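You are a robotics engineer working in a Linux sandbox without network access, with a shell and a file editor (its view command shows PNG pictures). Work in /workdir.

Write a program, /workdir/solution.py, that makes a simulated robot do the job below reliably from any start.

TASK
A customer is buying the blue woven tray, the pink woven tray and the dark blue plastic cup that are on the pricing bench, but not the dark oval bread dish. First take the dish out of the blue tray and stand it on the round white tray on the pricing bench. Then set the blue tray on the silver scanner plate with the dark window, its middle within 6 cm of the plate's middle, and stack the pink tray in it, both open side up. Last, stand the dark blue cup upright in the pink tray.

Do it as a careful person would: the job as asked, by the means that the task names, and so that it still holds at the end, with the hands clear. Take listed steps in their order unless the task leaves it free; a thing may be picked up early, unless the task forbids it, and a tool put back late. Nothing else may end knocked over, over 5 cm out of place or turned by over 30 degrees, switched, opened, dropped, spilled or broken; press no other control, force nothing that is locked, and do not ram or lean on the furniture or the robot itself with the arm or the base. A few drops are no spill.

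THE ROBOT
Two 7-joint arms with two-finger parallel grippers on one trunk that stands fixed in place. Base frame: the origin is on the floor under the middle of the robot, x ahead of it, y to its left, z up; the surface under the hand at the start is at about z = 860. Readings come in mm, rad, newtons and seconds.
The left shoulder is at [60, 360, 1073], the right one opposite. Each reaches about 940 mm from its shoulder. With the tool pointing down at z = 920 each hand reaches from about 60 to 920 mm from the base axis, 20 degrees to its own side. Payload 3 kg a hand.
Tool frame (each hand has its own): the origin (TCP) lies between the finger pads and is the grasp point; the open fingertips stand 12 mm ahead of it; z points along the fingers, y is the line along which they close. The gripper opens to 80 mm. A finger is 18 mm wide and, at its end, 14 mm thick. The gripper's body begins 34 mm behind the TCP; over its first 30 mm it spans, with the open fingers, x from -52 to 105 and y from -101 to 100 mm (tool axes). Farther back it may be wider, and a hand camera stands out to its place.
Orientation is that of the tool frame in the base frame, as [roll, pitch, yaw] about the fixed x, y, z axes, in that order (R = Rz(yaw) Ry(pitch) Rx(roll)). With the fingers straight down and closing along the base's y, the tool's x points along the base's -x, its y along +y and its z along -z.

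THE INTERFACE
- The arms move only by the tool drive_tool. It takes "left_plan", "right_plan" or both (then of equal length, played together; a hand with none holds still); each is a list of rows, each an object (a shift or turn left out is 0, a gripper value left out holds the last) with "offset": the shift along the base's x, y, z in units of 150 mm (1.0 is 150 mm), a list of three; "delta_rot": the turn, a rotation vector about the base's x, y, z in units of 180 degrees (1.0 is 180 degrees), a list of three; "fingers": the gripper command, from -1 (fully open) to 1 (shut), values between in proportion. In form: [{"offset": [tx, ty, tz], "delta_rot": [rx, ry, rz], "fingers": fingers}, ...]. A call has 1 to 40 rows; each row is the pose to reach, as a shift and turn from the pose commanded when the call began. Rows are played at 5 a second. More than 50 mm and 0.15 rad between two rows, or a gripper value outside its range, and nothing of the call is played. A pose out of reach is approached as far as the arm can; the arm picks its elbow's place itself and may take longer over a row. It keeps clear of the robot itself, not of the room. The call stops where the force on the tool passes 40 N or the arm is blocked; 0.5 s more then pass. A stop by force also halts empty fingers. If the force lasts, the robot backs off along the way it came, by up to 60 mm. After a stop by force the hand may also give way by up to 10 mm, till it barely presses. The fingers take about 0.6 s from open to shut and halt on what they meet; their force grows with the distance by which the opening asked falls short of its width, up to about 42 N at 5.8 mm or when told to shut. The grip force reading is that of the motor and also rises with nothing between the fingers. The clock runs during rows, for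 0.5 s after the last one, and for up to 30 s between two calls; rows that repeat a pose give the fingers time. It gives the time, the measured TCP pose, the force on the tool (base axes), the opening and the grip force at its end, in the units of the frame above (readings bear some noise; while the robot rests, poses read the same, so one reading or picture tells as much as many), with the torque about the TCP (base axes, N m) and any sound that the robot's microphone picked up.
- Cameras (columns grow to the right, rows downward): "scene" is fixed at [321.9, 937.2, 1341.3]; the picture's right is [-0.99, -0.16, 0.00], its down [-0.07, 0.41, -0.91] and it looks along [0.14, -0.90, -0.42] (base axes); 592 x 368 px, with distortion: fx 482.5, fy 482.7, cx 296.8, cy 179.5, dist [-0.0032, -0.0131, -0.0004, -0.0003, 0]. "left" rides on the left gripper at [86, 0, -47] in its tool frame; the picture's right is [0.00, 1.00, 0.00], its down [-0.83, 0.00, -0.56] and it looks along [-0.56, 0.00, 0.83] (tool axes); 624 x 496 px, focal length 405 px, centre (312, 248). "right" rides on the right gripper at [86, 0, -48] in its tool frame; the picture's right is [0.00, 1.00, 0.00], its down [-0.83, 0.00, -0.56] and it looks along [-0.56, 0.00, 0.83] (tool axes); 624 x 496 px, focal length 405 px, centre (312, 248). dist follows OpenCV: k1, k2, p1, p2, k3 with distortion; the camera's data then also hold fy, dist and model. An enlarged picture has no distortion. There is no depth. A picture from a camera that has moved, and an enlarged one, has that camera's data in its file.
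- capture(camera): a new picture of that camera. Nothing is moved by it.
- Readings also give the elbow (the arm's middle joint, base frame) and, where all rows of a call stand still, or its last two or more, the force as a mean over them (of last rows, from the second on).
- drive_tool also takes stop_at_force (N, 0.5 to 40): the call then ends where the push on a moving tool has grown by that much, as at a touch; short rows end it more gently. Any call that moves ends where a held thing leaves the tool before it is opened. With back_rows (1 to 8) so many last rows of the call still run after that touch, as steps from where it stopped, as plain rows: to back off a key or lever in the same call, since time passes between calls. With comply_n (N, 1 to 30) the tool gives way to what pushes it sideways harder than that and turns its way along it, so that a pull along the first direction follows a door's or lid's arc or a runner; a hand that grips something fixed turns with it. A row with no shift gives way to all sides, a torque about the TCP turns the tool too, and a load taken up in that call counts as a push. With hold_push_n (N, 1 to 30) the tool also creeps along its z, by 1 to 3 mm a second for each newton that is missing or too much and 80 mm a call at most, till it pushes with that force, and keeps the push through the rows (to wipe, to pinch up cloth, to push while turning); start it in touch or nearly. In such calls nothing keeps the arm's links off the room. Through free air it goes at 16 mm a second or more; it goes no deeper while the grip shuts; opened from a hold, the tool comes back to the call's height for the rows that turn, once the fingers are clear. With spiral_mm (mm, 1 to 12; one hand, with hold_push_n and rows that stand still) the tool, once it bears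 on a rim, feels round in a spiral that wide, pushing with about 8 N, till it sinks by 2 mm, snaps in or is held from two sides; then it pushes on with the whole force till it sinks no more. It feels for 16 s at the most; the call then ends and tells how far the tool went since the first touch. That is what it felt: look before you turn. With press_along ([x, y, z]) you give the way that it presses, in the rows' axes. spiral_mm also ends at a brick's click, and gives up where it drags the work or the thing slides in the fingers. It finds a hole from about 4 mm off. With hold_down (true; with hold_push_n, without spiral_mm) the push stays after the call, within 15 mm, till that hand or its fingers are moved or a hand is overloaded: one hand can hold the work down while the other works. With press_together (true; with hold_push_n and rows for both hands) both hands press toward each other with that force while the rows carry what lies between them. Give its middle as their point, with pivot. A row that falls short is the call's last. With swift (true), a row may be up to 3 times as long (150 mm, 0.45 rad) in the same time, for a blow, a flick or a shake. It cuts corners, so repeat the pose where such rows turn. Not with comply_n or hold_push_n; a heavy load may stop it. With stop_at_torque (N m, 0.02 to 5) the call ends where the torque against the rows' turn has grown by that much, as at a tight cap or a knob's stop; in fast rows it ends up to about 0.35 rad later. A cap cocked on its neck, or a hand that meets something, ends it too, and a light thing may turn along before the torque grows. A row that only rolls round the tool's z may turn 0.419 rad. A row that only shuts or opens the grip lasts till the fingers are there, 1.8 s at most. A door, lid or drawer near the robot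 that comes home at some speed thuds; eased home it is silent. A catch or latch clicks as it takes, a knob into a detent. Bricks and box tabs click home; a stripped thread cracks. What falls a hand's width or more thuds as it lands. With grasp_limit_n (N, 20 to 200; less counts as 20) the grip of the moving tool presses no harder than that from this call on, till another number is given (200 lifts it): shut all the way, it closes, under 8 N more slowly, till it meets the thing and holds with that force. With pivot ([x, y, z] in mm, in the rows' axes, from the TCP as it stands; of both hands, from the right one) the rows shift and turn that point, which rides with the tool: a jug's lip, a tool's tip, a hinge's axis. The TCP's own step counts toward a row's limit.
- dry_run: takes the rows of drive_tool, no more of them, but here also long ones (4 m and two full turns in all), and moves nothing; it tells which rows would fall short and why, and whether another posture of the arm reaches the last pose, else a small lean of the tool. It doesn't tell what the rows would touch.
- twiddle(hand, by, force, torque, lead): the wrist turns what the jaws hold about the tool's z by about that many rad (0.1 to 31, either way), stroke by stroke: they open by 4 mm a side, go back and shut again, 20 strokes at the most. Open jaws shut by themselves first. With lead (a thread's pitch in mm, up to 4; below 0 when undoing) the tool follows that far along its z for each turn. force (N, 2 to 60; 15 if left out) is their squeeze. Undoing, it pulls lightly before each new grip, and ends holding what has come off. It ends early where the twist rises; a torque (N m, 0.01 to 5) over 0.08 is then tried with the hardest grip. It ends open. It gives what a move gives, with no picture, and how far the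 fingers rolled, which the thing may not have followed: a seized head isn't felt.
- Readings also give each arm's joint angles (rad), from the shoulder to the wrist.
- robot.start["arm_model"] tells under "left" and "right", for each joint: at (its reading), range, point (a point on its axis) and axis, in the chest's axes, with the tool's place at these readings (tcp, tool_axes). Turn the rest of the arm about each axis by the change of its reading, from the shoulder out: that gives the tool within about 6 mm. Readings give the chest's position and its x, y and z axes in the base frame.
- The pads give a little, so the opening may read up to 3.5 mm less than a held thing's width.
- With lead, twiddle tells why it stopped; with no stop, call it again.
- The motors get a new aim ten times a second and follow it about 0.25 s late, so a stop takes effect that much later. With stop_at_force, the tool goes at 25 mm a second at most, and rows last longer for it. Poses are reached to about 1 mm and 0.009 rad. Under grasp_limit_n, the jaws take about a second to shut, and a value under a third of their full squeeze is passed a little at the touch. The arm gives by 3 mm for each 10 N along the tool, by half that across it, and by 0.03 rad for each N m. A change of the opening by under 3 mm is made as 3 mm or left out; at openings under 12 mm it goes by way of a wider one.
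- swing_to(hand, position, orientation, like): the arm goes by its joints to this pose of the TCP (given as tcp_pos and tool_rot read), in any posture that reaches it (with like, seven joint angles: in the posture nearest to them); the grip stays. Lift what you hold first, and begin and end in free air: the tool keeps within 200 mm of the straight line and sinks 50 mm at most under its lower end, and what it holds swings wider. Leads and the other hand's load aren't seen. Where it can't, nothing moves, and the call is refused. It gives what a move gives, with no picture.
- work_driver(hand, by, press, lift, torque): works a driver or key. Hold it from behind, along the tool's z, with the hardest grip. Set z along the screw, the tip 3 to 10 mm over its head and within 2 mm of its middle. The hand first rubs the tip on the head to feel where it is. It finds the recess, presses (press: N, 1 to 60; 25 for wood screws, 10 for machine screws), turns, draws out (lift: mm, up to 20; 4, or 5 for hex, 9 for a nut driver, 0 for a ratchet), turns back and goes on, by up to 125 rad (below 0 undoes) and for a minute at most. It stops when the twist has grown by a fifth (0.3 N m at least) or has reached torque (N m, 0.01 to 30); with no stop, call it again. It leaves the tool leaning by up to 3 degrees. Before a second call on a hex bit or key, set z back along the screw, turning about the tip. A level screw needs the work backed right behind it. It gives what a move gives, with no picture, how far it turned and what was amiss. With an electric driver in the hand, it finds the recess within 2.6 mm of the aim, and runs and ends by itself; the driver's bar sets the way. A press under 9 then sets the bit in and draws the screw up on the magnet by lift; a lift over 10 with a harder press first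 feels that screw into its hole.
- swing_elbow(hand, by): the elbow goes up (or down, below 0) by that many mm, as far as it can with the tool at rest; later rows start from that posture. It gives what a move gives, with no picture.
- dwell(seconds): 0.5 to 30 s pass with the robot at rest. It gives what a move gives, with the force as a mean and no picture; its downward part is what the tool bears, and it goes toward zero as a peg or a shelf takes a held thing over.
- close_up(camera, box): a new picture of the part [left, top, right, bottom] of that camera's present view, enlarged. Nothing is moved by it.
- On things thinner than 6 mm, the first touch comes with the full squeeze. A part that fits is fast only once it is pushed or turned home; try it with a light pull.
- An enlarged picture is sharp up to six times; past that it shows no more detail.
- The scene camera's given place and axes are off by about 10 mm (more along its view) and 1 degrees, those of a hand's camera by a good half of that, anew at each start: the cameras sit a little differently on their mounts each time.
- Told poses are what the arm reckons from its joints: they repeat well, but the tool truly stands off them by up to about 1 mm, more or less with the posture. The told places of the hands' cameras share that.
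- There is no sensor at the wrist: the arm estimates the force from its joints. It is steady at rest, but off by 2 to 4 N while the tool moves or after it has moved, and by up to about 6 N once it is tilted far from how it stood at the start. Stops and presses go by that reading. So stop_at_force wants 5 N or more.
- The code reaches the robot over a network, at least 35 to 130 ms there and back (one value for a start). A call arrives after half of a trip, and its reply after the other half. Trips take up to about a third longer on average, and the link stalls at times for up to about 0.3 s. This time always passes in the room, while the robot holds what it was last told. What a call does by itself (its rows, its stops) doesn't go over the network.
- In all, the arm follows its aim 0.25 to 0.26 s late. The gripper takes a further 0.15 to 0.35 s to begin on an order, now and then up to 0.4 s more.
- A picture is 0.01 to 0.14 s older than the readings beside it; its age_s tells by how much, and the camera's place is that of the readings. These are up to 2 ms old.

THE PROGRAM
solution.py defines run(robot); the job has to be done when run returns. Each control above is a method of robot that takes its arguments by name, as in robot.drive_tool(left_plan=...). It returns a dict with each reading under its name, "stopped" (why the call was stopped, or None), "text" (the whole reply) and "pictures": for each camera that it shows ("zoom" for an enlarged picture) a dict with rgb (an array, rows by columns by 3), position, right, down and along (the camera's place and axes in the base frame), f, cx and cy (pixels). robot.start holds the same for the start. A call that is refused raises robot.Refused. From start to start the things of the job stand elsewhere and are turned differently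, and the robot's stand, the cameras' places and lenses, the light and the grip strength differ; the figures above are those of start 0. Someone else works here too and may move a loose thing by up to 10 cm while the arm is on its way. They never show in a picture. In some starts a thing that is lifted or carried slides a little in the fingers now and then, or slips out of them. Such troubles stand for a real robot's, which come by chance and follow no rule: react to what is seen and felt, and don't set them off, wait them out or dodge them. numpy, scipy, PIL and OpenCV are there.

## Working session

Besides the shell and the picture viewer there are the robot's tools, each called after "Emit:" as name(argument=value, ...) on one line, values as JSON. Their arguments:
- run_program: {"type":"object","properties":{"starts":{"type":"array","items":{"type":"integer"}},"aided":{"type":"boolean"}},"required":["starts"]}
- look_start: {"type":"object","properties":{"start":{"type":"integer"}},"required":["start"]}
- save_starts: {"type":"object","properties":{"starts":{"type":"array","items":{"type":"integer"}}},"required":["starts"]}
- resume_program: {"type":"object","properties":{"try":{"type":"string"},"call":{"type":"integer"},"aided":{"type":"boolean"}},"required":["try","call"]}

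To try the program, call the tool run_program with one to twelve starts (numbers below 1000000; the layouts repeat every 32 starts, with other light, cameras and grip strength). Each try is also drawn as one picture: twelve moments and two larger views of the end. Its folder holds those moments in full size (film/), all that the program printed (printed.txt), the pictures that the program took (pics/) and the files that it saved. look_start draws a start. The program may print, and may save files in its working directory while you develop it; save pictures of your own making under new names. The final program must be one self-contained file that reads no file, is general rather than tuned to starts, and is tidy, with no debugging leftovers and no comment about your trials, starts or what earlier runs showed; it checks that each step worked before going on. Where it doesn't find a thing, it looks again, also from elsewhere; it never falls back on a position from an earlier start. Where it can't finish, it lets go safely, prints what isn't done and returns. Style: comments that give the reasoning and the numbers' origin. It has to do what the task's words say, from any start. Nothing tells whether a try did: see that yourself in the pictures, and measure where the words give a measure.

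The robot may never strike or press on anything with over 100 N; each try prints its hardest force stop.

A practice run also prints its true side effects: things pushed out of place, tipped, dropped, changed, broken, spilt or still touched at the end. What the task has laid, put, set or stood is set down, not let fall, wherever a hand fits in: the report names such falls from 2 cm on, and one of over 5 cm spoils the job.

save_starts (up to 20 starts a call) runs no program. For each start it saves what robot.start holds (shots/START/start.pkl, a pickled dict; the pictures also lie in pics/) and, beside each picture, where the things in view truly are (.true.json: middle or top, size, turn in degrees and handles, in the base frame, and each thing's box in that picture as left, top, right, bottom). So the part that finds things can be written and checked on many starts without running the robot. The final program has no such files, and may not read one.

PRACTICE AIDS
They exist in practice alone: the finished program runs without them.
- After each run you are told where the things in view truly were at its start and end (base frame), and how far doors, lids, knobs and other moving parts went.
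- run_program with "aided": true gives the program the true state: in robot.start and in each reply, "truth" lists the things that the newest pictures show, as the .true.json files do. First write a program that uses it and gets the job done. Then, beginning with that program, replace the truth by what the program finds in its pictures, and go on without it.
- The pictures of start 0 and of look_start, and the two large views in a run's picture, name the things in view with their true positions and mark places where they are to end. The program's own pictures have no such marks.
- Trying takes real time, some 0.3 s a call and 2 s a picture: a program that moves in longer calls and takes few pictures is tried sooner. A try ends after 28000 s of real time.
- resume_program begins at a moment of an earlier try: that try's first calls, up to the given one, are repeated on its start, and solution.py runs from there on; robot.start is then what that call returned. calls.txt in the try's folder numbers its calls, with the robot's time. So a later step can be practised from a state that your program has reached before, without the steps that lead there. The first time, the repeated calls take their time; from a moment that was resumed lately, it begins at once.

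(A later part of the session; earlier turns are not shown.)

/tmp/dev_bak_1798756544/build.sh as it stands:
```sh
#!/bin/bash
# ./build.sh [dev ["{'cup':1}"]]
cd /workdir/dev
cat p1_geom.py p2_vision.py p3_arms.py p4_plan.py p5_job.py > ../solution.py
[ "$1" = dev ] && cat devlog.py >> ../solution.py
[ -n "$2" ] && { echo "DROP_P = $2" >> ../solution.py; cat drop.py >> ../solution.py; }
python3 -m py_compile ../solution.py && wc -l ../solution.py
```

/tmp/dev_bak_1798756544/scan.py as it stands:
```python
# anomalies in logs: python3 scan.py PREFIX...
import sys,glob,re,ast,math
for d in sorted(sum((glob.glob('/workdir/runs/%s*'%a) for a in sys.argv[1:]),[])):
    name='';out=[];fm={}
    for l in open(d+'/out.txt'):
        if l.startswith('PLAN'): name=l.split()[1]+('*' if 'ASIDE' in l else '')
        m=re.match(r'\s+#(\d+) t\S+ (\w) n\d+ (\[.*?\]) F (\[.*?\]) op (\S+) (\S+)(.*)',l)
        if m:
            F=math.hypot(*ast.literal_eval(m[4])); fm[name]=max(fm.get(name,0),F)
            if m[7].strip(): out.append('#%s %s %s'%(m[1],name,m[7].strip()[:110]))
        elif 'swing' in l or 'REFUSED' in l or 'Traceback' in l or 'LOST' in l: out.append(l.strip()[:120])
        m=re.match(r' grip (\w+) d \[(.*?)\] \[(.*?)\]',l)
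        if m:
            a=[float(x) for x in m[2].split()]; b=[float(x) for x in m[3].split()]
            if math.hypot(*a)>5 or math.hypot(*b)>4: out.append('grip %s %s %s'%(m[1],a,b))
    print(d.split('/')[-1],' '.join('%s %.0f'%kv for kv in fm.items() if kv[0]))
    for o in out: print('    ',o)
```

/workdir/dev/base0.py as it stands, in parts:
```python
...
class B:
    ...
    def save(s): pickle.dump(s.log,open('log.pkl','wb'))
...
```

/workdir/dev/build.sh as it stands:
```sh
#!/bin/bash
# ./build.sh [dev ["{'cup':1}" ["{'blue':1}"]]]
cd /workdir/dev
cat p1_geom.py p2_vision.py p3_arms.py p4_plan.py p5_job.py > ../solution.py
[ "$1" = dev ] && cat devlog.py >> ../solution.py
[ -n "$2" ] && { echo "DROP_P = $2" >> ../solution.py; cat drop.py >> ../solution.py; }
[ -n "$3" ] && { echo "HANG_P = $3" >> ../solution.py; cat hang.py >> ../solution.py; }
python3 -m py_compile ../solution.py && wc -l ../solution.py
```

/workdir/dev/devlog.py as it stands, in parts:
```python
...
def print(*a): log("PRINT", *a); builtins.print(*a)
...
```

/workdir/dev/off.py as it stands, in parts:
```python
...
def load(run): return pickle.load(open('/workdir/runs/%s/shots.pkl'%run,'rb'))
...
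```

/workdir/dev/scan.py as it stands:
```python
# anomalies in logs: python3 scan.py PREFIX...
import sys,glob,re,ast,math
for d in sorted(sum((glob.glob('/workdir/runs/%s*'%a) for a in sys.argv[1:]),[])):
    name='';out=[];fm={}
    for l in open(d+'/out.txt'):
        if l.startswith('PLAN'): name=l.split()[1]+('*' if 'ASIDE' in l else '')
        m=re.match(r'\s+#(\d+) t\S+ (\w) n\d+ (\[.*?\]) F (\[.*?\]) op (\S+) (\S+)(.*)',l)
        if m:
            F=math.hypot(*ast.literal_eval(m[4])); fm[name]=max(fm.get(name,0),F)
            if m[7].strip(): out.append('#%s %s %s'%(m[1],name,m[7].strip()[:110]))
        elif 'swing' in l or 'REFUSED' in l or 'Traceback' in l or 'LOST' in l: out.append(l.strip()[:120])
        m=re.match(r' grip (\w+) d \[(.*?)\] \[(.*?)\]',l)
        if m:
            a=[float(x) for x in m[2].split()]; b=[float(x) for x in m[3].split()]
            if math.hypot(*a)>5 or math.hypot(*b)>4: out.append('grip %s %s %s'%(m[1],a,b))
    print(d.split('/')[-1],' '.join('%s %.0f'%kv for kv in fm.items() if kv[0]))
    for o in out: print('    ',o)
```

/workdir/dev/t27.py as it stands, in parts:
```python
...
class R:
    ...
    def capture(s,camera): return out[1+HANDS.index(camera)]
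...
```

Emit:
run_program(starts=[324,325,326,327,328,329,330,331,332,333,334,335])

```text
start 324: the program ran to its end; ended at 208 s after 144 calls; force stops 0; side effects: none; picture: runs/046_start324/film.png
truly, at the start (base frame, mm): bread dish middle [550.0, -410.0, 898.0], turned 0.0 degrees; round tray middle [413.0, -110.0, 876.0], turned 85.0 degrees; woven tray middle [550.0, -410.0, 891.0], turned -90.0 degrees; scanner plate top [710.0, -100.0, 862.0], turned -90.0 degrees; woven tray middle [681.0, 353.0, 891.0], turned -157.0 degrees; plastic cup middle [370.0, 90.0, 910.0], turned -179.0 degrees; new tray top [681.0, 353.0, 864.0], turned -157.0 degrees; promotion sticker middle [592.0, -595.0, 861.0], turned -94.0 degrees; backing card middle [590.0, -630.0, 860.0], turned -94.0 degrees; print key middle [863.0, -428.0, 949.0], slid to -0.0 (shut 0.0, open 3.0); barcode scanner trigger middle [956.0, 75.0, 985.0], turned to -0.0 degrees (shut 0.0, open 12.0); delivery docket middle [750.0, -630.0, 860.0], turned -86.0 degrees
truly, at the end (base frame, mm): bread dish middle [392.0, -109.0, 897.0], turned 90.0 degrees; round tray middle [413.0, -110.0, 876.0], turned 85.0 degrees; woven tray middle [726.0, -98.0, 894.0], turned -173.0 degrees; scanner plate top [710.0, -100.0, 862.0], turned -90.0 degrees; woven tray middle [726.0, -98.0, 898.0], turned -173.0 degrees; plastic cup middle [725.0, -97.0, 921.0], turned -171.0 degrees; new tray top [726.0, -98.0, 871.0], turned -173.0 degrees
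truly, parts that move: print key slides from 0 (shut) to 3 (open) mm: -0 at the start, -0 to -0 on the way, -0 at the end; barcode scanner trigger turns from 0 (shut) to 12 (open) degrees: -0 at the start, -0 to -0 on the way, -0 at the end; price checker switch turns from -12 (shut) to 12 (open) degrees: 12 at the start, 12 to 12 on the way, 12 at the end; clear key slides from 0 (shut) to 3 (open) mm: -0 at the start, -0 to -0 on the way, -0 at the end; printer lid turns from 0 (shut) to 95 (open) degrees: -0 at the start, -0 to -0 on the way, -0 at the end
All done.

start 325: the program ran to its end; ended at 228 s after 155 calls; force stops 0; side effects: none; picture: runs/046_start325/film.png
truly, at the start (base frame, mm): bread dish middle [600.0, -460.0, 898.0], turned 0.0 degrees; round tray middle [484.0, -126.0, 876.0], turned -99.0 degrees; woven tray middle [600.0, -460.0, 891.0], turned -90.0 degrees; scanner plate top [760.0, -150.0, 862.0], turned -90.0 degrees; woven tray middle [568.0, 360.0, 891.0], turned 1.0 degrees; plastic cup middle [364.0, 243.0, 910.0], turned -53.0 degrees; new tray top [568.0, 360.0, 864.0], turned 1.0 degrees; top label chest drawer middle [644.0, 367.0, 741.0], slid to 0.0 (shut 0.0, open 655.0)
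truly, at the end (base frame, mm): bread dish middle [461.0, -124.0, 897.0], turned 90.0 degrees; round tray middle [484.0, -126.0, 876.0], turned -99.0 degrees; woven tray middle [792.0, -150.0, 894.0], turned -180.0 degrees; scanner plate top [760.0, -150.0, 862.0], turned -90.0 degrees; woven tray middle [792.0, -150.0, 898.0], turned -180.0 degrees; plastic cup middle [788.0, -145.0, 921.0], turned -53.0 degrees; new tray top [792.0, -150.0, 871.0], turned -180.0 degrees
truly, parts that move: top label chest drawer slides from 0 (shut) to 655 (open) mm: 0 at the start, 0 to 0 on the way, 0 at the end; barcode scanner trigger turns from 0 (shut) to 12 (open) degrees: -0 at the start, -0 to -0 on the way, -0 at the end; price checker switch turns from -12 (shut) to 12 (open) degrees: 12 at the start, 12 to 12 on the way, 12 at the end; print key slides from 0 (shut) to 3 (open) mm: -0 at the start, -0 to -0 on the way, -0 at the end; printer lid turns from 0 (shut) to 95 (open) degrees: -0 at the start, -0 to -0 on the way, -0 at the end; clear key slides from 0 (shut) to 3 (open) mm: -0 at the start, -0 to -0 on the way, -0 at the end; second label chest drawer slides from 0 (shut) to 655 (open) mm: 0 at the start, 0 to 0 on the way, 0 at the end
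All done.

start 326: the program ran to its end; ended at 228 s after 149 calls; force stops 1, the hardest at 232 N; side effects: none; picture: runs/046_start326/film.png
truly, at the start (base frame, mm): bread dish middle [550.0, -410.0, 898.0], turned 0.0 degrees; round tray middle [425.0, -107.0, 876.0], turned -12.0 degrees; woven tray middle [550.0, -410.0, 891.0], turned -90.0 degrees; scanner plate top [710.0, -100.0, 862.0], turned -90.0 degrees; woven tray middle [616.0, 252.0, 891.0], turned -72.0 degrees; plastic cup middle [313.0, 206.0, 910.0], turned -155.0 degrees; new tray top [616.0, 252.0, 864.0], turned -72.0 degrees; print key middle [863.0, -428.0, 949.0], slid to -0.0 (shut 0.0, open 3.0); barcode scanner trigger middle [956.0, 75.0, 985.0], turned to -0.0 degrees (shut 0.0, open 12.0); barcode scanner middle [990.0, 75.0, 956.0], turned -90.0 degrees; lid middle [1005.0, 250.0, 1027.0], turned -80.0 degrees; ticket printer middle [915.0, -390.0, 902.0], turned -90.0 degrees
truly, at the end (base frame, mm): bread dish middle [403.0, -106.0, 897.0], turned 90.0 degrees; round tray middle [425.0, -107.0, 876.0], turned -12.0 degrees; woven tray middle [740.0, -106.0, 894.0], turned -173.0 degrees; scanner plate top [710.0, -100.0, 862.0], turned -90.0 degrees; woven tray middle [740.0, -106.0, 899.0], turned 7.0 degrees; plastic cup middle [741.0, -106.0, 922.0], turned -148.0 degrees; new tray top [739.0, -106.0, 872.0], turned 7.0 degrees
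truly, parts that move: print key slides from 0 (shut) to 3 (open) mm: -0 at the start, -0 to -0 on the way, -0 at the end; barcode scanner trigger turns from 0 (shut) to 12 (open) degrees: -0 at the start, -0 to -0 on the way, -0 at the end; price checker switch turns from -12 (shut) to 12 (open) degrees: 12 at the start, 12 to 12 on the way, 12 at the end; clear key slides from 0 (shut) to 3 (open) mm: -0 at the start, -0 to -0 on the way, -0 at the end; printer lid turns from 0 (shut) to 95 (open) degrees: -0 at the start, -0 to -0 on the way, -0 at the end; top label chest drawer slides from 0 (shut) to 655 (open) mm: 0 at the start, 0 to 0 on the way, 0 at the end; second label chest drawer slides from 0 (shut) to 655 (open) mm: 0 at the start, 0 to 0 on the way, 0 at the end
All done.

start 327: the program ran to its end; ended at 220 s after 146 calls; force stops 0; side effects: none; picture: runs/046_start327/film.png
truly, at the start (base frame, mm): bread dish middle [600.0, -410.0, 898.0], turned 0.0 degrees; round tray middle [501.0, -95.0, 876.0], turned 94.0 degrees; woven tray middle [600.0, -410.0, 891.0], turned -90.0 degrees; scanner plate top [760.0, -100.0, 862.0], turned -90.0 degrees; woven tray middle [745.0, 325.0, 891.0], turned 93.0 degrees; plastic cup middle [403.0, 217.0, 910.0], turned 40.0 degrees; new tray top [745.0, 325.0, 864.0], turned 93.0 degrees; barcode scanner trigger middle [1006.0, 75.0, 985.0], turned to -0.0 degrees (shut 0.0, open 12.0); print key middle [913.0, -428.0, 949.0], slid to -0.0 (shut 0.0, open 3.0); promotion sticker middle [642.0, -595.0, 861.0], turned -94.0 degrees
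truly, at the end (base frame, mm): bread dish middle [479.0, -94.0, 897.0], turned 90.0 degrees; round tray middle [501.0, -95.0, 876.0], turned 94.0 degrees; woven tray middle [806.0, -99.0, 894.0], turned -173.0 degrees; scanner plate top [760.0, -100.0, 862.0], turned -90.0 degrees; woven tray middle [806.0, -100.0, 898.0], turned -173.0 degrees; plastic cup middle [805.0, -98.0, 921.0], turned 47.0 degrees; new tray top [806.0, -100.0, 871.0], turned -173.0 degrees
truly, parts that move: barcode scanner trigger turns from 0 (shut) to 12 (open) degrees: -0 at the start, -0 to -0 on the way, -0 at the end; print key slides from 0 (shut) to 3 (open) mm: -0 at the start, -0 to -0 on the way, -0 at the end; price checker switch turns from -12 (shut) to 12 (open) degrees: 12 at the start, 12 to 12 on the way, 12 at the end; clear key slides from 0 (shut) to 3 (open) mm: -0 at the start, -0 to -0 on the way, -0 at the end; printer lid turns from 0 (shut) to 95 (open) degrees: -0 at the start, -0 to -0 on the way, -0 at the end; top label chest drawer slides from 0 (shut) to 655 (open) mm: 0 at the start, 0 to 0 on the way, 0 at the end; second label chest drawer slides from 0 (shut) to 655 (open) mm: 0 at the start, 0 to 0 on the way, 0 at the end; third label chest drawer slides from 0 (shut) to 655 (open) mm: 0 at the start, 0 to 0 on the way, 0 at the end
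All done.

start 328: the program ran to its end; ended at 211 s after 145 calls; force stops 0; side effects: none; picture: runs/046_start328/film.png
truly, at the start (base frame, mm): bread dish middle [550.0, -410.0, 898.0], turned 0.0 degrees; round tray middle [400.0, -100.0, 876.0], turned -90.0 degrees; woven tray middle [550.0, -410.0, 891.0], turned -90.0 degrees; scanner plate top [710.0, -100.0, 862.0], turned -90.0 degrees; woven tray middle [585.0, 401.0, 891.0], turned -99.0 degrees; plastic cup middle [351.0, 141.0, 910.0], turned -56.0 degrees; new tray top [585.0, 401.0, 864.0], turned -99.0 degrees; print key middle [863.0, -428.0, 949.0], slid to -0.0 (shut 0.0, open 3.0); barcode scanner trigger middle [956.0, 75.0, 985.0], turned to -0.0 degrees (shut 0.0, open 12.0); barcode scanner middle [990.0, 75.0, 956.0], turned -90.0 degrees; ticket printer middle [915.0, -390.0, 902.0], turned -90.0 degrees; lid middle [1005.0, 250.0, 1027.0], turned -80.0 degrees
truly, at the end (base frame, mm): bread dish middle [383.0, -99.0, 897.0], turned 90.0 degrees; round tray middle [400.0, -100.0, 876.0], turned -90.0 degrees; woven tray middle [727.0, -100.0, 894.0], turned 0.0 degrees; scanner plate top [710.0, -100.0, 862.0], turned -90.0 degrees; woven tray middle [728.0, -100.0, 899.0], turned 180.0 degrees; plastic cup middle [726.0, -95.0, 922.0], turned -54.0 degrees; new tray top [729.0, -100.0, 872.0], turned 180.0 degrees
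truly, parts that move: print key slides from 0 (shut) to 3 (open) mm: -0 at the start, -0 to -0 on the way, -0 at the end; barcode scanner trigger turns from 0 (shut) to 12 (open) degrees: -0 at the start, -0 to -0 on the way, -0 at the end; price checker switch turns from -12 (shut) to 12 (open) degrees: 12 at the start, 12 to 12 on the way, 12 at the end; clear key slides from 0 (shut) to 3 (open) mm: -0 at the start, -0 to -0 on the way, -0 at the end; printer lid turns from 0 (shut) to 95 (open) degrees: -0 at the start, -0 to -0 on the way, -0 at the end; top label chest drawer slides from 0 (shut) to 655 (open) mm: 0 at the start, 0 to 0 on the way, 0 at the end; second label chest drawer slides from 0 (shut) to 655 (open) mm: 0 at the start, 0 to 0 on the way, 0 at the end
All done.

start 329: the program ran to its end; ended at 229 s after 165 calls; force stops 0; side effects: none; picture: runs/046_start329/film.png
truly, at the start (base frame, mm): bread dish middle [600.0, -410.0, 898.0], turned 0.0 degrees; round tray middle [490.0, 0.0, 876.0], turned 80.0 degrees; woven tray middle [600.0, -410.0, 891.0], turned -90.0 degrees; scanner plate top [760.0, -100.0, 862.0], turned -90.0 degrees; woven tray middle [637.0, 388.0, 891.0], turned -6.0 degrees; plastic cup middle [383.0, 305.0, 910.0], turned 22.0 degrees; new tray top [637.0, 388.0, 864.0], turned -6.0 degrees
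truly, at the end (base frame, mm): bread dish middle [469.0, 1.0, 897.0], turned 90.0 degrees; round tray middle [490.0, 0.0, 876.0], turned 80.0 degrees; woven tray middle [791.0, -99.0, 894.0], turned 0.0 degrees; scanner plate top [760.0, -100.0, 862.0], turned -90.0 degrees; woven tray middle [791.0, -99.0, 898.0], turned 0.0 degrees; plastic cup middle [790.0, -96.0, 921.0], turned 19.0 degrees; new tray top [791.0, -99.0, 871.0], turned 0.0 degrees
truly, parts that move: barcode scanner trigger turns from 0 (shut) to 12 (open) degrees: -0 at the start, -0 to -0 on the way, -0 at the end; price checker switch turns from -12 (shut) to 12 (open) degrees: 12 at the start, 12 to 12 on the way, 12 at the end; print key slides from 0 (shut) to 3 (open) mm: -0 at the start, -0 to -0 on the way, -0 at the end; clear key slides from 0 (shut) to 3 (open) mm: -0 at the start, -0 to -0 on the way, -0 at the end; printer lid turns from 0 (shut) to 95 (open) degrees: -0 at the start, -0 to -0 on the way, -0 at the end; top label chest drawer slides from 0 (shut) to 655 (open) mm: 0 at the start, 0 to 0 on the way, 0 at the end; second label chest drawer slides from 0 (shut) to 655 (open) mm: 0 at the start, 0 to 0 on the way, 0 at the end
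Setback: the dark blue cup slipped out of the fingers.
All done.

start 330: the program ran to its end; ended at 203 s after 143 calls; force stops 0; side effects: none; picture: runs/046_start330/film.png
truly, at the start (base frame, mm): bread dish middle [550.0, -410.0, 898.0], turned 0.0 degrees; round tray middle [365.0, -74.0, 876.0], turned 6.0 degrees; woven tray middle [550.0, -410.0, 891.0], turned -90.0 degrees; scanner plate top [710.0, -100.0, 862.0], turned -90.0 degrees; woven tray middle [666.0, 352.0, 891.0], turned 14.0 degrees; plastic cup middle [354.0, 263.0, 910.0], turned 139.0 degrees; new tray top [666.0, 352.0, 864.0], turned 14.0 degrees; print key middle [863.0, -428.0, 949.0], slid to -0.0 (shut 0.0, open 3.0); promotion sticker middle [592.0, -595.0, 861.0], turned -94.0 degrees; barcode scanner trigger middle [956.0, 75.0, 985.0], turned to -0.0 degrees (shut 0.0, open 12.0); lid middle [1005.0, 250.0, 1027.0], turned -80.0 degrees
truly, at the end (base frame, mm): bread dish middle [361.0, -73.0, 897.0], turned 90.0 degrees; round tray middle [365.0, -74.0, 876.0], turned 6.0 degrees; woven tray middle [742.0, -98.0, 894.0], turned 0.0 degrees; scanner plate top [710.0, -100.0, 862.0], turned -90.0 degrees; woven tray middle [742.0, -98.0, 898.0], turned 0.0 degrees; plastic cup middle [717.0, -97.0, 921.0], turned -163.0 degrees; new tray top [742.0, -98.0, 871.0], turned 0.0 degrees
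truly, parts that move: print key slides from 0 (shut) to 3 (open) mm: -0 at the start, -0 to -0 on the way, -0 at the end; barcode scanner trigger turns from 0 (shut) to 12 (open) degrees: -0 at the start, -0 to -0 on the way, -0 at the end; price checker switch turns from -12 (shut) to 12 (open) degrees: 12 at the start, 12 to 12 on the way, 12 at the end; clear key slides from 0 (shut) to 3 (open) mm: -0 at the start, -0 to -0 on the way, -0 at the end; printer lid turns from 0 (shut) to 95 (open) degrees: -0 at the start, -0 to -0 on the way, -0 at the end; left stock cupboard door turns from 0 (shut) to 108 (open) degrees: 0 at the start, 0 to 0 on the way, 0 at the end
All done.

start 331: the program ran to its end; ended at 199 s after 142 calls; force stops 0; side effects: none; picture: runs/046_start331/film.png
truly, at the start (base frame, mm): bread dish middle [550.0, -410.0, 898.0], turned 0.0 degrees; round tray middle [396.0, -44.0, 876.0], turned -79.0 degrees; woven tray middle [550.0, -410.0, 891.0], turned -90.0 degrees; scanner plate top [710.0, -100.0, 862.0], turned -90.0 degrees; woven tray middle [697.0, 382.0, 891.0], turned -163.0 degrees; plastic cup middle [370.0, 240.0, 910.0], turned -79.0 degrees; new tray top [697.0, 382.0, 864.0], turned -163.0 degrees; print key middle [863.0, -428.0, 949.0], slid to -0.0 (shut 0.0, open 3.0)
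truly, at the end (base frame, mm): bread dish middle [383.0, -43.0, 897.0], turned 90.0 degrees; round tray middle [396.0, -44.0, 876.0], turned -79.0 degrees; woven tray middle [711.0, -84.0, 893.0], turned 0.0 degrees; scanner plate top [710.0, -100.0, 862.0], turned -90.0 degrees; woven tray middle [712.0, -84.0, 899.0], turned 180.0 degrees; plastic cup middle [712.0, -82.0, 922.0], turned -49.0 degrees; new tray top [712.0, -84.0, 872.0], turned 180.0 degrees
truly, parts that move: print key slides from 0 (shut) to 3 (open) mm: -0 at the start, -0 to -0 on the way, -0 at the end; barcode scanner trigger turns from 0 (shut) to 12 (open) degrees: -0 at the start, -0 to -0 on the way, -0 at the end; price checker switch turns from -12 (shut) to 12 (open) degrees: 12 at the start, 12 to 12 on the way, 12 at the end; clear key slides from 0 (shut) to 3 (open) mm: -0 at the start, -0 to -0 on the way, -0 at the end; printer lid turns from 0 (shut) to 95 (open) degrees: -0 at the start, -0 to -0 on the way, -0 at the end; top label chest drawer slides from 0 (shut) to 655 (open) mm: 0 at the start, 0 to 0 on the way, 0 at the end; second label chest drawer slides from 0 (shut) to 655 (open) mm: 0 at the start, 0 to 0 on the way, 0 at the end; third label chest drawer slides from 0 (shut) to 655 (open) mm: 0 at the start, 0 to 0 on the way, 0 at the end
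All done.

start 332: the program ran to its end; ended at 216 s after 149 calls; force stops 0; side effects: none; picture: runs/046_start332/film.png
truly, at the start (base frame, mm): bread dish middle [500.0, -460.0, 898.0], turned 0.0 degrees; round tray middle [350.0, -150.0, 876.0], turned -90.0 degrees; woven tray middle [500.0, -460.0, 891.0], turned -90.0 degrees; scanner plate top [660.0, -150.0, 862.0], turned -90.0 degrees; woven tray middle [542.0, 423.0, 891.0], turned 113.0 degrees; plastic cup middle [306.0, 139.0, 910.0], turned 131.0 degrees; new tray top [542.0, 423.0, 864.0], turned 113.0 degrees; print key middle [813.0, -478.0, 949.0], slid to -0.0 (shut 0.0, open 3.0); backing card middle [540.0, -680.0, 860.0], turned -94.0 degrees; barcode scanner trigger middle [906.0, 25.0, 985.0], turned to -0.0 degrees (shut 0.0, open 12.0); ticket printer middle [865.0, -440.0, 902.0], turned -90.0 degrees; lid middle [955.0, 200.0, 1027.0], turned -80.0 degrees; delivery docket middle [700.0, -680.0, 860.0], turned -86.0 degrees; barcode scanner middle [940.0, 25.0, 956.0], turned -90.0 degrees; printer lid middle [916.0, -440.0, 958.0], turned to -0.0 degrees (shut 0.0, open 95.0); label roll middle [904.0, -440.0, 910.0], turned -90.0 degrees
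truly, at the end (base frame, mm): bread dish middle [333.0, -149.0, 897.0], turned 90.0 degrees; round tray middle [350.0, -150.0, 876.0], turned -90.0 degrees; woven tray middle [677.0, -149.0, 894.0], turned 0.0 degrees; scanner plate top [660.0, -150.0, 862.0], turned -90.0 degrees; woven tray middle [677.0, -149.0, 898.0], turned 0.0 degrees; plastic cup middle [677.0, -147.0, 921.0], turned 131.0 degrees; new tray top [677.0, -149.0, 871.0], turned 0.0 degrees
truly, parts that move: print key slides from 0 (shut) to 3 (open) mm: -0 at the start, -0 to -0 on the way, -0 at the end; barcode scanner trigger turns from 0 (shut) to 12 (open) degrees: -0 at the start, -0 to -0 on the way, -0 at the end; printer lid turns from 0 (shut) to 95 (open) degrees: -0 at the start, -0 to -0 on the way, -0 at the end; price checker switch turns from -12 (shut) to 12 (open) degrees: 12 at the start, 12 to 12 on the way, 12 at the end; clear key slides from 0 (shut) to 3 (open) mm: -0 at the start, -0 to -0 on the way, -0 at the end; left stock cupboard door turns from 0 (shut) to 108 (open) degrees: 0 at the start, 0 to 0 on the way, 0 at the end; top label chest drawer slides from 0 (shut) to 655 (open) mm: 0 at the start, 0 to 0 on the way, 0 at the end; second label chest drawer slides from 0 (shut) to 655 (open) mm: 0 at the start, 0 to 0 on the way, 0 at the end
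All done.

start 333: the program ran to its end; ended at 229 s after 153 calls; force stops 0; side effects: none; picture: runs/046_start333/film.png
truly, at the start (base frame, mm): bread dish middle [500.0, -410.0, 898.0], turned 0.0 degrees; round tray middle [423.0, -101.0, 877.0], turned 75.0 degrees; woven tray middle [500.0, -410.0, 891.0], turned -90.0 degrees; scanner plate top [660.0, -100.0, 862.0], turned -90.0 degrees; woven tray middle [482.0, 441.0, 891.0], turned 114.0 degrees; plastic cup middle [286.0, 147.0, 910.0], turned 59.0 degrees; new tray top [482.0, 441.0, 864.0], turned 114.0 degrees; promotion sticker middle [542.0, -595.0, 861.0], turned -94.0 degrees
truly, at the end (base frame, mm): bread dish middle [402.0, -100.0, 898.0], turned 90.0 degrees; round tray middle [423.0, -101.0, 877.0], turned 75.0 degrees; woven tray middle [688.0, -98.0, 894.0], turned -173.0 degrees; scanner plate top [660.0, -100.0, 862.0], turned -90.0 degrees; woven tray middle [688.0, -98.0, 899.0], turned 7.0 degrees; plastic cup middle [689.0, -99.0, 922.0], turned 66.0 degrees; new tray top [688.0, -98.0, 872.0], turned 7.0 degrees
truly, parts that move: barcode scanner trigger turns from 0 (shut) to 12 (open) degrees: -0 at the start, -0 to -0 on the way, -0 at the end; price checker switch turns from -12 (shut) to 12 (open) degrees: 12 at the start, 12 to 12 on the way, 12 at the end; clear key slides from 0 (shut) to 3 (open) mm: -0 at the start, -0 to -0 on the way, -0 at the end; print key slides from 0 (shut) to 3 (open) mm: -0 at the start, -0 to -0 on the way, -0 at the end; printer lid turns from 0 (shut) to 95 (open) degrees: -0 at the start, -0 to -0 on the way, -0 at the end; second label chest drawer slides from 0 (shut) to 655 (open) mm: 0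 at the start, 0 to 0 on the way, 0 at the end; third label chest drawer slides from 0 (shut) to 655 (open) mm: 0 at the start, 0 to 0 on the way, 0 at the end
All done.

start 334: the program ran to its end; ended at 222 s after 150 calls; force stops 0; side effects: none; picture: runs/046_start334/film.png
truly, at the start (base frame, mm): bread dish middle [600.0, -360.0, 898.0], turned 0.0 degrees; round tray middle [486.0, -70.0, 876.0], turned 93.0 degrees; woven tray middle [600.0, -360.0, 891.0], turned -90.0 degrees; scanner plate top [760.0, -50.0, 862.0], turned -90.0 degrees; woven tray middle [668.0, 473.0, 891.0], turned 159.0 degrees; plastic cup middle [379.0, 432.0, 910.0], turned 41.0 degrees; new tray top [668.0, 473.0, 864.0], turned 159.0 degrees; print key middle [913.0, -378.0, 949.0], slid to -0.0 (shut 0.0, open 3.0); promotion sticker middle [642.0, -545.0, 861.0], turned -94.0 degrees; backing card middle [640.0, -580.0, 860.0], turned -94.0 degrees
truly, at the end (base frame, mm): bread dish middle [464.0, -68.0, 897.0], turned 90.0 degrees; round tray middle [486.0, -70.0, 876.0], turned 93.0 degrees; woven tray middle [790.0, -35.0, 894.0], turned 180.0 degrees; scanner plate top [760.0, -50.0, 862.0], turned -90.0 degrees; woven tray middle [790.0, -35.0, 898.0], turned 180.0 degrees; plastic cup middle [765.0, -35.0, 921.0], turned 70.0 degrees; new tray top [790.0, -35.0, 871.0], turned 180.0 degrees
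truly, parts that move: print key slides from 0 (shut) to 3 (open) mm: -0 at the start, -0 to -0 on the way, -0 at the end; barcode scanner trigger turns from 0 (shut) to 12 (open) degrees: -0 at the start, -0 to -0 on the way, -0 at the end; price checker switch turns from -12 (shut) to 12 (open) degrees: 12 at the start, 12 to 12 on the way, 12 at the end; clear key slides from 0 (shut) to 3 (open) mm: -0 at the start, -0 to -0 on the way, -0 at the end; printer lid turns from 0 (shut) to 95 (open) degrees: -0 at the start, -0 to -0 on the way, -0 at the end; top label chest drawer slides from 0 (shut) to 655 (open) mm: 0 at the start, 0 to 0 on the way, 0 at the end; second label chest drawer slides from 0 (shut) to 655 (open) mm: 0 at the start, 0 to 0 on the way, 0 at the end
All done.

start 335: the program ran to its end; ended at 250 s after 165 calls; force stops 0; side effects: none; picture: runs/046_start335/film.png
truly, at the start (base frame, mm): bread dish middle [550.0, -460.0, 898.0], turned 0.0 degrees; round tray middle [468.0, -119.0, 877.0], turned -18.0 degrees; woven tray middle [550.0, -460.0, 891.0], turned -90.0 degrees; scanner plate top [710.0, -150.0, 862.0], turned -90.0 degrees; woven tray middle [619.0, 345.0, 891.0], turned -171.0 degrees; plastic cup middle [310.0, 200.0, 910.0], turned 84.0 degrees; new tray top [619.0, 345.0, 864.0], turned -171.0 degrees; print key middle [863.0, -478.0, 949.0], slid to -0.0 (shut 0.0, open 3.0); ticket printer middle [915.0, -440.0, 902.0], turned -90.0 degrees; printer lid middle [966.0, -440.0, 958.0], turned to -0.0 degrees (shut 0.0, open 95.0)
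truly, at the end (base frame, mm): bread dish middle [446.0, -118.0, 898.0], turned 90.0 degrees; round tray middle [468.0, -119.0, 877.0], turned -18.0 degrees; woven tray middle [755.0, -150.0, 894.0], turned -173.0 degrees; scanner plate top [710.0, -150.0, 862.0], turned -90.0 degrees; woven tray middle [755.0, -149.0, 898.0], turned -173.0 degrees; plastic cup middle [753.0, -146.0, 921.0], turned 92.0 degrees; new tray top [755.0, -149.0, 871.0], turned -173.0 degrees
truly, parts that move: print key slides from 0 (shut) to 3 (open) mm: -0 at the start, -0 to -0 on the way, -0 at the end; printer lid turns from 0 (shut) to 95 (open) degrees: -0 at the start, -0 to -0 on the way, -0 at the end; barcode scanner trigger turns from 0 (shut) to 12 (open) degrees: -0 at the start, -0 to -0 on the way, -0 at the end; price checker switch turns from -12 (shut) to 12 (open) degrees: 12 at the start, 12 to 12 on the way, 12 at the end; clear key slides from 0 (shut) to 3 (open) mm: -0 at the start, -0 to -0 on the way, -0 at the end; top label chest drawer slides from 0 (shut) to 655 (open) mm: 0 at the start, 0 to 0 on the way, 0 at the end; second label chest drawer slides from 0 (shut) to 655 (open) mm: 0 at the start, 0 to 0 on the way, 0 at the end
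Setback: the blue tray slipped out of the fingers.
All done.
```

```bash
cd /workdir; ls runs/046_start326 runs/046_start326/film; awk '{printf "%s:%s:%s ", $1,$2,substr($4,1,2)}' runs/046_start326/calls.txt | fold -w 200; grep -i -v "drive_tool$\|capture$\|dry_run$" runs/046_start326/calls.txt | head
```

```text
runs/046_start326:
calls.txt
film
film.png
pics
printed.txt
solution.py

runs/046_start326/film:
00_0s.png
01_18s.png
02_33s.png
03_51s.png
04_75s.png
05_85s.png
06_107s.png
07_122s.png
08_144s.png
09_171s.png
10_195s.png
11_228s.png
1:2.2:dr 2:2.5:ca 3:2.6:ca 4:6.1:dr 5:6.2:ca 6:9.2:dr 7:9.3:ca 8:12.3:dr 9:12.4:ca 10:15.2:dr 11:15.3:ca 12:18.3:dr 13:18.4:ca 14:20.6:dr 15:20.7:ca 16:21.9:dr 17:22.0:ca 18:22.1:ca 19:25.4:dr 20:27.8
:dr 21:30.1:dr 22:30.2:ca 23:30.3:ca 24:32.7:dr 25:32.8:ca 26:32.9:ca 27:35.0:dr 28:36.8:dr 29:38.6:dr 30:38.7:ca 31:38.8:ca 32:40.7:dr 33:42.5:dr 34:44.1:dr 35:45.7:dr 36:47.2:dr 37:49.0:dr 38:50.6:d
r 39:51.6:dr 40:51.7:ca 41:51.8:ca 42:53.1:dr 43:55.8:dr 44:58.0:dr 45:59.4:dr 46:61.0:dr 47:64.2:dr 48:64.3:ca 49:64.4:ca 50:74.6:dr 51:77.2:dr 52:79.4:dr 53:79.5:ca 54:79.6:ca 55:82.2:dr 56:82.3:ca 
57:82.5:ca 58:85.3:dr 59:87.3:dr 60:88.7:dr 61:88.8:ca 62:88.9:ca 63:93.6:dr 64:95.2:dr 65:96.8:dr 66:98.4:dr 67:100.1:dr 68:101.7:dr 69:103.3:dr 70:105.1:dr 71:106.8:dr 72:106.9:ca 73:107.0:ca 74:110
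.9:dr 75:113.7:dr 76:115.5:dr 77:116.9:dr 78:118.8:dr 79:122.0:dr 80:122.1:ca 81:122.2:ca 82:126.8:sw 83:129.0:dr 84:130.6:dr 85:135.8:dr 86:138.2:dr 87:138.3:ca 88:138.4:ca 89:141.0:dr 90:141.1:ca 91
:141.2:ca 92:144.0:dr 93:145.8:dr 94:147.2:dr 95:147.3:ca 96:147.4:ca 97:149.5:sw 98:151.5:dr 99:153.1:dr 100:154.7:dr 101:156.4:dr 102:158.0:dr 103:159.6:dr 104:161.2:dr 105:162.8:dr 106:164.4:dr 107
:165.4:dr 108:165.5:ca 109:165.7:ca 110:167.9:dr 111:171.3:dr 112:173.1:dr 113:174.5:dr 114:175.9:dr 115:179.3:dr 116:179.3:ca 117:179.5:ca 118:183.8:sw 119:186.2:dr 120:187.5:dr 121:191.0:dr 122:193.
0:dr 123:193.1:ca 124:193.2:ca 125:195.5:dr 126:195.6:ca 127:195.8:ca 128:199.3:dr 129:200.9:dr 130:202.3:dr 131:202.4:ca 132:202.6:ca 133:205.1:dr 134:206.7:dr 135:208.3:dr 136:210.3:dr 137:211.9:dr 
138:213.5:dr 139:215.5:dr 140:215.6:ca 141:215.7:ca 142:217.8:dr 143:219.4:dr 144:221.6:dr 145:223.0:dr 146:224.4:dr 147:227.2:dr 148:227.3:ca 149:227.5:ca 82 126.8 s swing_to
97 149.5 s swing_elbow
118 183.8 s swing_to
```

```bash
cd /workdir/dev; ./build.sh dev
```

```text
1647 ../solution.py
```

Emit:
run_program(starts=[326], aided=true)

```text
start 326: the program ran to its end; ended at 246 s after 168 calls; force stops 0; side effects: none; picture: runs/047_start326/film.png
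truly, at the start (base frame, mm): bread dish middle [550.0, -410.0, 898.0], turned 0.0 degrees; round tray middle [425.0, -107.0, 876.0], turned -12.0 degrees; woven tray middle [550.0, -410.0, 891.0], turned -90.0 degrees; scanner plate top [710.0, -100.0, 862.0], turned -90.0 degrees; woven tray middle [616.0, 252.0, 891.0], turned -72.0 degrees; plastic cup middle [313.0, 206.0, 910.0], turned -155.0 degrees; new tray top [616.0, 252.0, 864.0], turned -72.0 degrees; print key middle [863.0, -428.0, 949.0], slid to -0.0 (shut 0.0, open 3.0); barcode scanner trigger middle [956.0, 75.0, 985.0], turned to -0.0 degrees (shut 0.0, open 12.0); barcode scanner middle [990.0, 75.0, 956.0], turned -90.0 degrees; lid middle [1005.0, 250.0, 1027.0], turned -80.0 degrees; ticket printer middle [915.0, -390.0, 902.0], turned -90.0 degrees
truly, at the end (base frame, mm): bread dish middle [387.0, -109.0, 897.0], turned 89.0 degrees; round tray middle [425.0, -107.0, 876.0], turned -12.0 degrees; woven tray middle [726.0, -98.0, 893.0], turned -165.0 degrees; scanner plate top [710.0, -100.0, 862.0], turned -90.0 degrees; woven tray middle [726.0, -99.0, 899.0], turned 15.0 degrees; plastic cup middle [728.0, -98.0, 922.0], turned -99.0 degrees; new tray top [726.0, -99.0, 872.0], turned 15.0 degrees
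truly, parts that move: print key slides from 0 (shut) to 3 (open) mm: -0 at the start, -0 to -0 on the way, -0 at the end; barcode scanner trigger turns from 0 (shut) to 12 (open) degrees: -0 at the start, -0 to -0 on the way, -0 at the end; price checker switch turns from -12 (shut) to 12 (open) degrees: 12 at the start, 12 to 12 on the way, 12 at the end; clear key slides from 0 (shut) to 3 (open) mm: -0 at the start, -0 to -0 on the way, -0 at the end; printer lid turns from 0 (shut) to 95 (open) degrees: -0 at the start, -0 to -0 on the way, -0 at the end; top label chest drawer slides from 0 (shut) to 655 (open) mm: 0 at the start, 0 to 0 on the way, 0 at the end; second label chest drawer slides from 0 (shut) to 655 (open) mm: 0 at the start, 0 to 0 on the way, 0 at the end
Setback: the dark blue cup slipped out of the fingers.
All done.
```

```bash
cd /workdir; cp dev/final_v2.py solution.py; python3 dev/scan.py 047; grep -n "#7[2-9] \|final goal" runs/047_start326/out.txt | cut -c1-260
```

```text
047_start326 dish 9 blue 4 pink 7 cup 4
     grip dish [1.4, -5.3, -3.8] [-4.5, 1.7, 1.8]
     #95 swing left [1.883, -0.202, -1.993, 2.384, 0.45, 0.63, -3.306] None
     #116 swing left [0.353, 0.059, 0.019, 1.847, -0.007, 1.234, 0.372] None
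     #132 cup stopped in row 3 (right hand): the held thing left the tool; the commanded pose is now the measured one
31: final goal (404.1 -107.9 863.0 y90.0 t0.0) put (469.3 -108.7 920.7 y-90.0 t149.9)
62: see#73 round 425,-106,860 y0 t0 [0.42 1.00] | pink 618,252,860 y18 t0 [0.48 1.00] | dish 388,-109,863 y89 t0 [1.00 0.88]
64:  #74 t110.0 r n5 [601.9, -132.1, 922.9] F [-0.7, 0.0, -2.7] op 1.8 33.0 
65: final goal (726.0 -100.2 862.0 y-75.0 t0.0) put (602.3 -132.3 908.5 y105.3 t159.0)
66:  #75 t112.2 r n8 [601.7, -132.1, 910.8] F [-1.0, -0.5, 3.5] op 2.7 33.5 
67:  #76 t114.8 r n3 [601.4, -132.6, 911.3] F [0.6, 1.9, -0.7] op 44.3 0.0 
68:  #77 t116.3 r n4 [570.7, -140.9, 970.8] F [0.0, 1.1, 0.7] op 44.3 0.1 
69:  #78 t117.9 r n5 [570.9, -140.9, 1120.1] F [1.4, 2.5, -0.1] op 44.3 0.0 
101: final goal (726.1 -98.2 867.0 y105.4 t0.0) put (603.8 -133.2 943.2 y105.1 t160.0)
156: final goal (726.2 -97.9 871.0 y45.4 t0.0) put (708.2 -71.1 943.7 y-144.6 t174.4)
```

```bash
cd /workdir; cat > solution.py <<'E'
import pickle
def run(robot):
    s = robot.start
    print("\n".join(l for l in s["text"].split("\n") if not l.startswith("left") and "chest" not in l)[:1100])
    pickle.dump((s, [robot.capture(camera=c) for c in ("left", "right", "scene")]), open("probe.pkl", "wb"))
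E
```

```text
(no output)
```

Emit:
resume_program(try="046_start326", call=75, aided=true)

```text
start 326: the program ran to its end; ended at 114 s after 3 calls; force stops 1, the hardest at 232 N; side effects: single tray is still touched; picture: runs/048_start326/film.png
truly, at the start (base frame, mm): bread dish middle [550.0, -410.0, 898.0], turned 0.0 degrees; round tray middle [425.0, -107.0, 876.0], turned -12.0 degrees; woven tray middle [550.0, -410.0, 891.0], turned -90.0 degrees; scanner plate top [710.0, -100.0, 862.0], turned -90.0 degrees; woven tray middle [616.0, 252.0, 891.0], turned -72.0 degrees; plastic cup middle [313.0, 206.0, 910.0], turned -155.0 degrees; new tray top [616.0, 252.0, 864.0], turned -72.0 degrees; print key middle [863.0, -428.0, 949.0], slid to -0.0 (shut 0.0, open 3.0); barcode scanner trigger middle [956.0, 75.0, 985.0], turned to -0.0 degrees (shut 0.0, open 12.0); barcode scanner middle [990.0, 75.0, 956.0], turned -90.0 degrees; lid middle [1005.0, 250.0, 1027.0], turned -80.0 degrees; ticket printer middle [915.0, -390.0, 902.0], turned -90.0 degrees
truly, at the end (base frame, mm): bread dish middle [403.0, -106.0, 897.0], turned 90.0 degrees; round tray middle [425.0, -107.0, 876.0], turned -12.0 degrees; woven tray middle [746.0, -105.0, 897.0], turned -173.0 degrees; scanner plate top [710.0, -100.0, 862.0], turned -90.0 degrees; woven tray middle [616.0, 252.0, 891.0], turned -72.0 degrees; plastic cup middle [313.0, 206.0, 910.0], turned -155.0 degrees; new tray top [616.0, 252.0, 864.0], turned -72.0 degrees; clear key middle [975.0, -135.0, 900.0], slid to -0.0 (shut 0.0, open 3.0); price checker switch middle [975.0, -80.0, 900.0], turned to 12.0 degrees (shut -12.0, open 12.0); barcode scanner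 trigger middle [956.0, 75.0, 985.0], turned to -0.0 degrees (shut 0.0, open 12.0); print key middle [863.0, -428.0, 949.0], slid to -0.0 (shut 0.0, open 3.0); label roll middle [990.0, -255.0, 890.0], turned -90.0 degrees; ticket printer middle [915.0, -390.0, 902.0], turned -90.0 degrees; barcode scanner middle [990.0, 75.0, 956.0], turned -90.0 degrees; printer lid middle [966.0, -390.0, 958.0], turned to -0.0 degrees (shut 0.0, open 95.0)
truly, parts that move: print key slides from 0 (shut) to 3 (open) mm: -0 at the start, -0 to -0 on the way, -0 at the end; barcode scanner trigger turns from 0 (shut) to 12 (open) degrees: -0 at the start, -0 to -0 on the way, -0 at the end; price checker switch turns from -12 (shut) to 12 (open) degrees: 12 at the start, 12 to 12 on the way, 12 at the end; clear key slides from 0 (shut) to 3 (open) mm: -0 at the start, -0 to -0 on the way, -0 at the end; printer lid turns from 0 (shut) to 95 (open) degrees: -0 at the start, -0 to -0 on the way, -0 at the end; cleaning cabinet drawer slides from 0 (shut) to 655 (open) mm: 0 at the start, 0 to 0 on the way, 0 at the end
time_s: 113.7
right_tcp_pos: [617.4, -119.2, 920.3]
right_tool_rot: [2.691, -0.002, 1.7]
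right_contact_force: [-1.1, 0.8, -0.5]
right_torque: [-0.19, -0.17, -0.24]
right_opening: 1.8
right_gripper_force: 32.9
right_joint angles: [1.028, 0.344, -0.583, 2.297, 0.182, 0.134, 1.78]
right_elbow: [187.0, -237.0, 1346.8]
right joints allow a turn about the tool's z of: [1.047, -6.283]
stops so far: 1, the hardest at 232 N
stopped in row 10 (right hand): the force on the tool passed its limit at 232 N (the readings are from after the stop); the commanded pose is now the measured one
```

```bash
cd /workdir; cp dev/final_v2.py solution.py
```

```text
(no output)
```

```bash
cd /workdir; python3 - <<'E'
import pickle,glob,numpy as np
from PIL import Image
s,c=pickle.load(open('runs/048_start326/probe.pkl','rb'))
print([ (j['range']) for j in s['arm_model']['right']['joints']] if 'arm_model' in s and 'joints' in s['arm_model']['right'] else list(s.get('arm_model',{}).get('right',{})))
a=Image.fromarray(c[0]['pictures']['left']['rgb']); b=Image.fromarray(c[2]['pictures']['scene']['rgb'])
im=Image.new('RGB',(a.width+b.width,a.height)); im.paste(a,(0,0)); im.paste(b,(a.width,0)); im.save('view/p326.png')
# lowest j6 at pictures in logged runs
rows=[]
for f in sorted(glob.glob('runs/0[2-4]*/shots.pkl')):
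    SH=pickle.load(open(f,'rb'))
    best=min(((x['read'][h+'_joint angles'][5],h,x['n'],x['read'][h+'_joint angles'],x['read'][h+'_tcp_pos']) for x in SH if 'read' in x for h in ('left','right')),default=None)
    if best: rows.append((best,f.split('/')[1]))
rows.sort(key=lambda r:r[0][0])
print(len(rows),np.percentile([r[0][0] for r in rows],[10,25,50,75]))
for r in rows[:9]: print(r[1],r[0][1:])
print([r for r in rows if r[1] in('031_start315','040_start312')])
E
```

```text
['at', 'range', 'point', 'axis', 'slides', 'tcp', 'tool_axes']
77 [0.1196 0.197  0.284  0.384 ]
021_start201 ('left', 95, [0.651, -0.183, -0.829, 2.819, -0.19, 0.01, -1.686], [508.4, 401.4, 938.4])
040_start315 ('left', 135, [0.791, -0.169, -0.782, 2.808, -0.239, 0.014, -1.581], [511.2, 315.9, 940.6])
024_start219 ('left', 89, [1.091, -0.162, -1.08, 2.747, -0.075, 0.03, -1.815], [532.9, 327.1, 941.9])
025_start123 ('left', 93, [1.124, -0.182, -1.134, 2.747, -0.143, 0.04, -1.777], [531.7, 328.6, 941.7])
031_start315 ('left', 91, [1.131, -0.182, -1.154, 2.744, -0.222, 0.047, -1.712], [531.9, 328.8, 941.5])
039_start315 ('left', 115, [0.784, -0.101, -0.667, 2.721, 0.457, 0.061, -2.231], [533.7, 327.8, 941.3])
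025_start131 ('left', 94, [0.126, -0.131, -0.227, 2.759, -0.883, 0.099, -0.599], [506.4, 349.0, 937.6])
021_start207 ('left', 94, [0.267, -0.173, -0.321, 2.787, -0.974, 0.119, -0.518], [492.1, 322.0, 938.7])
043_start303 ('left', 118, [0.269, -0.173, -0.328, 2.787, -0.951, 0.12, -0.543], [493.0, 325.0, 939.0])
[((0.047, 'left', 91, [1.131, -0.182, -1.154, 2.744, -0.222, 0.047, -1.712], [531.9, 328.8, 941.5]), '031_start315'), ((0.342, 'right', 136, [0.49, 0.368, -0.103, 2.033, -0.471, 0.342, -0.754], [678.8, -100.9, 953.7]), '040_start312')]
```

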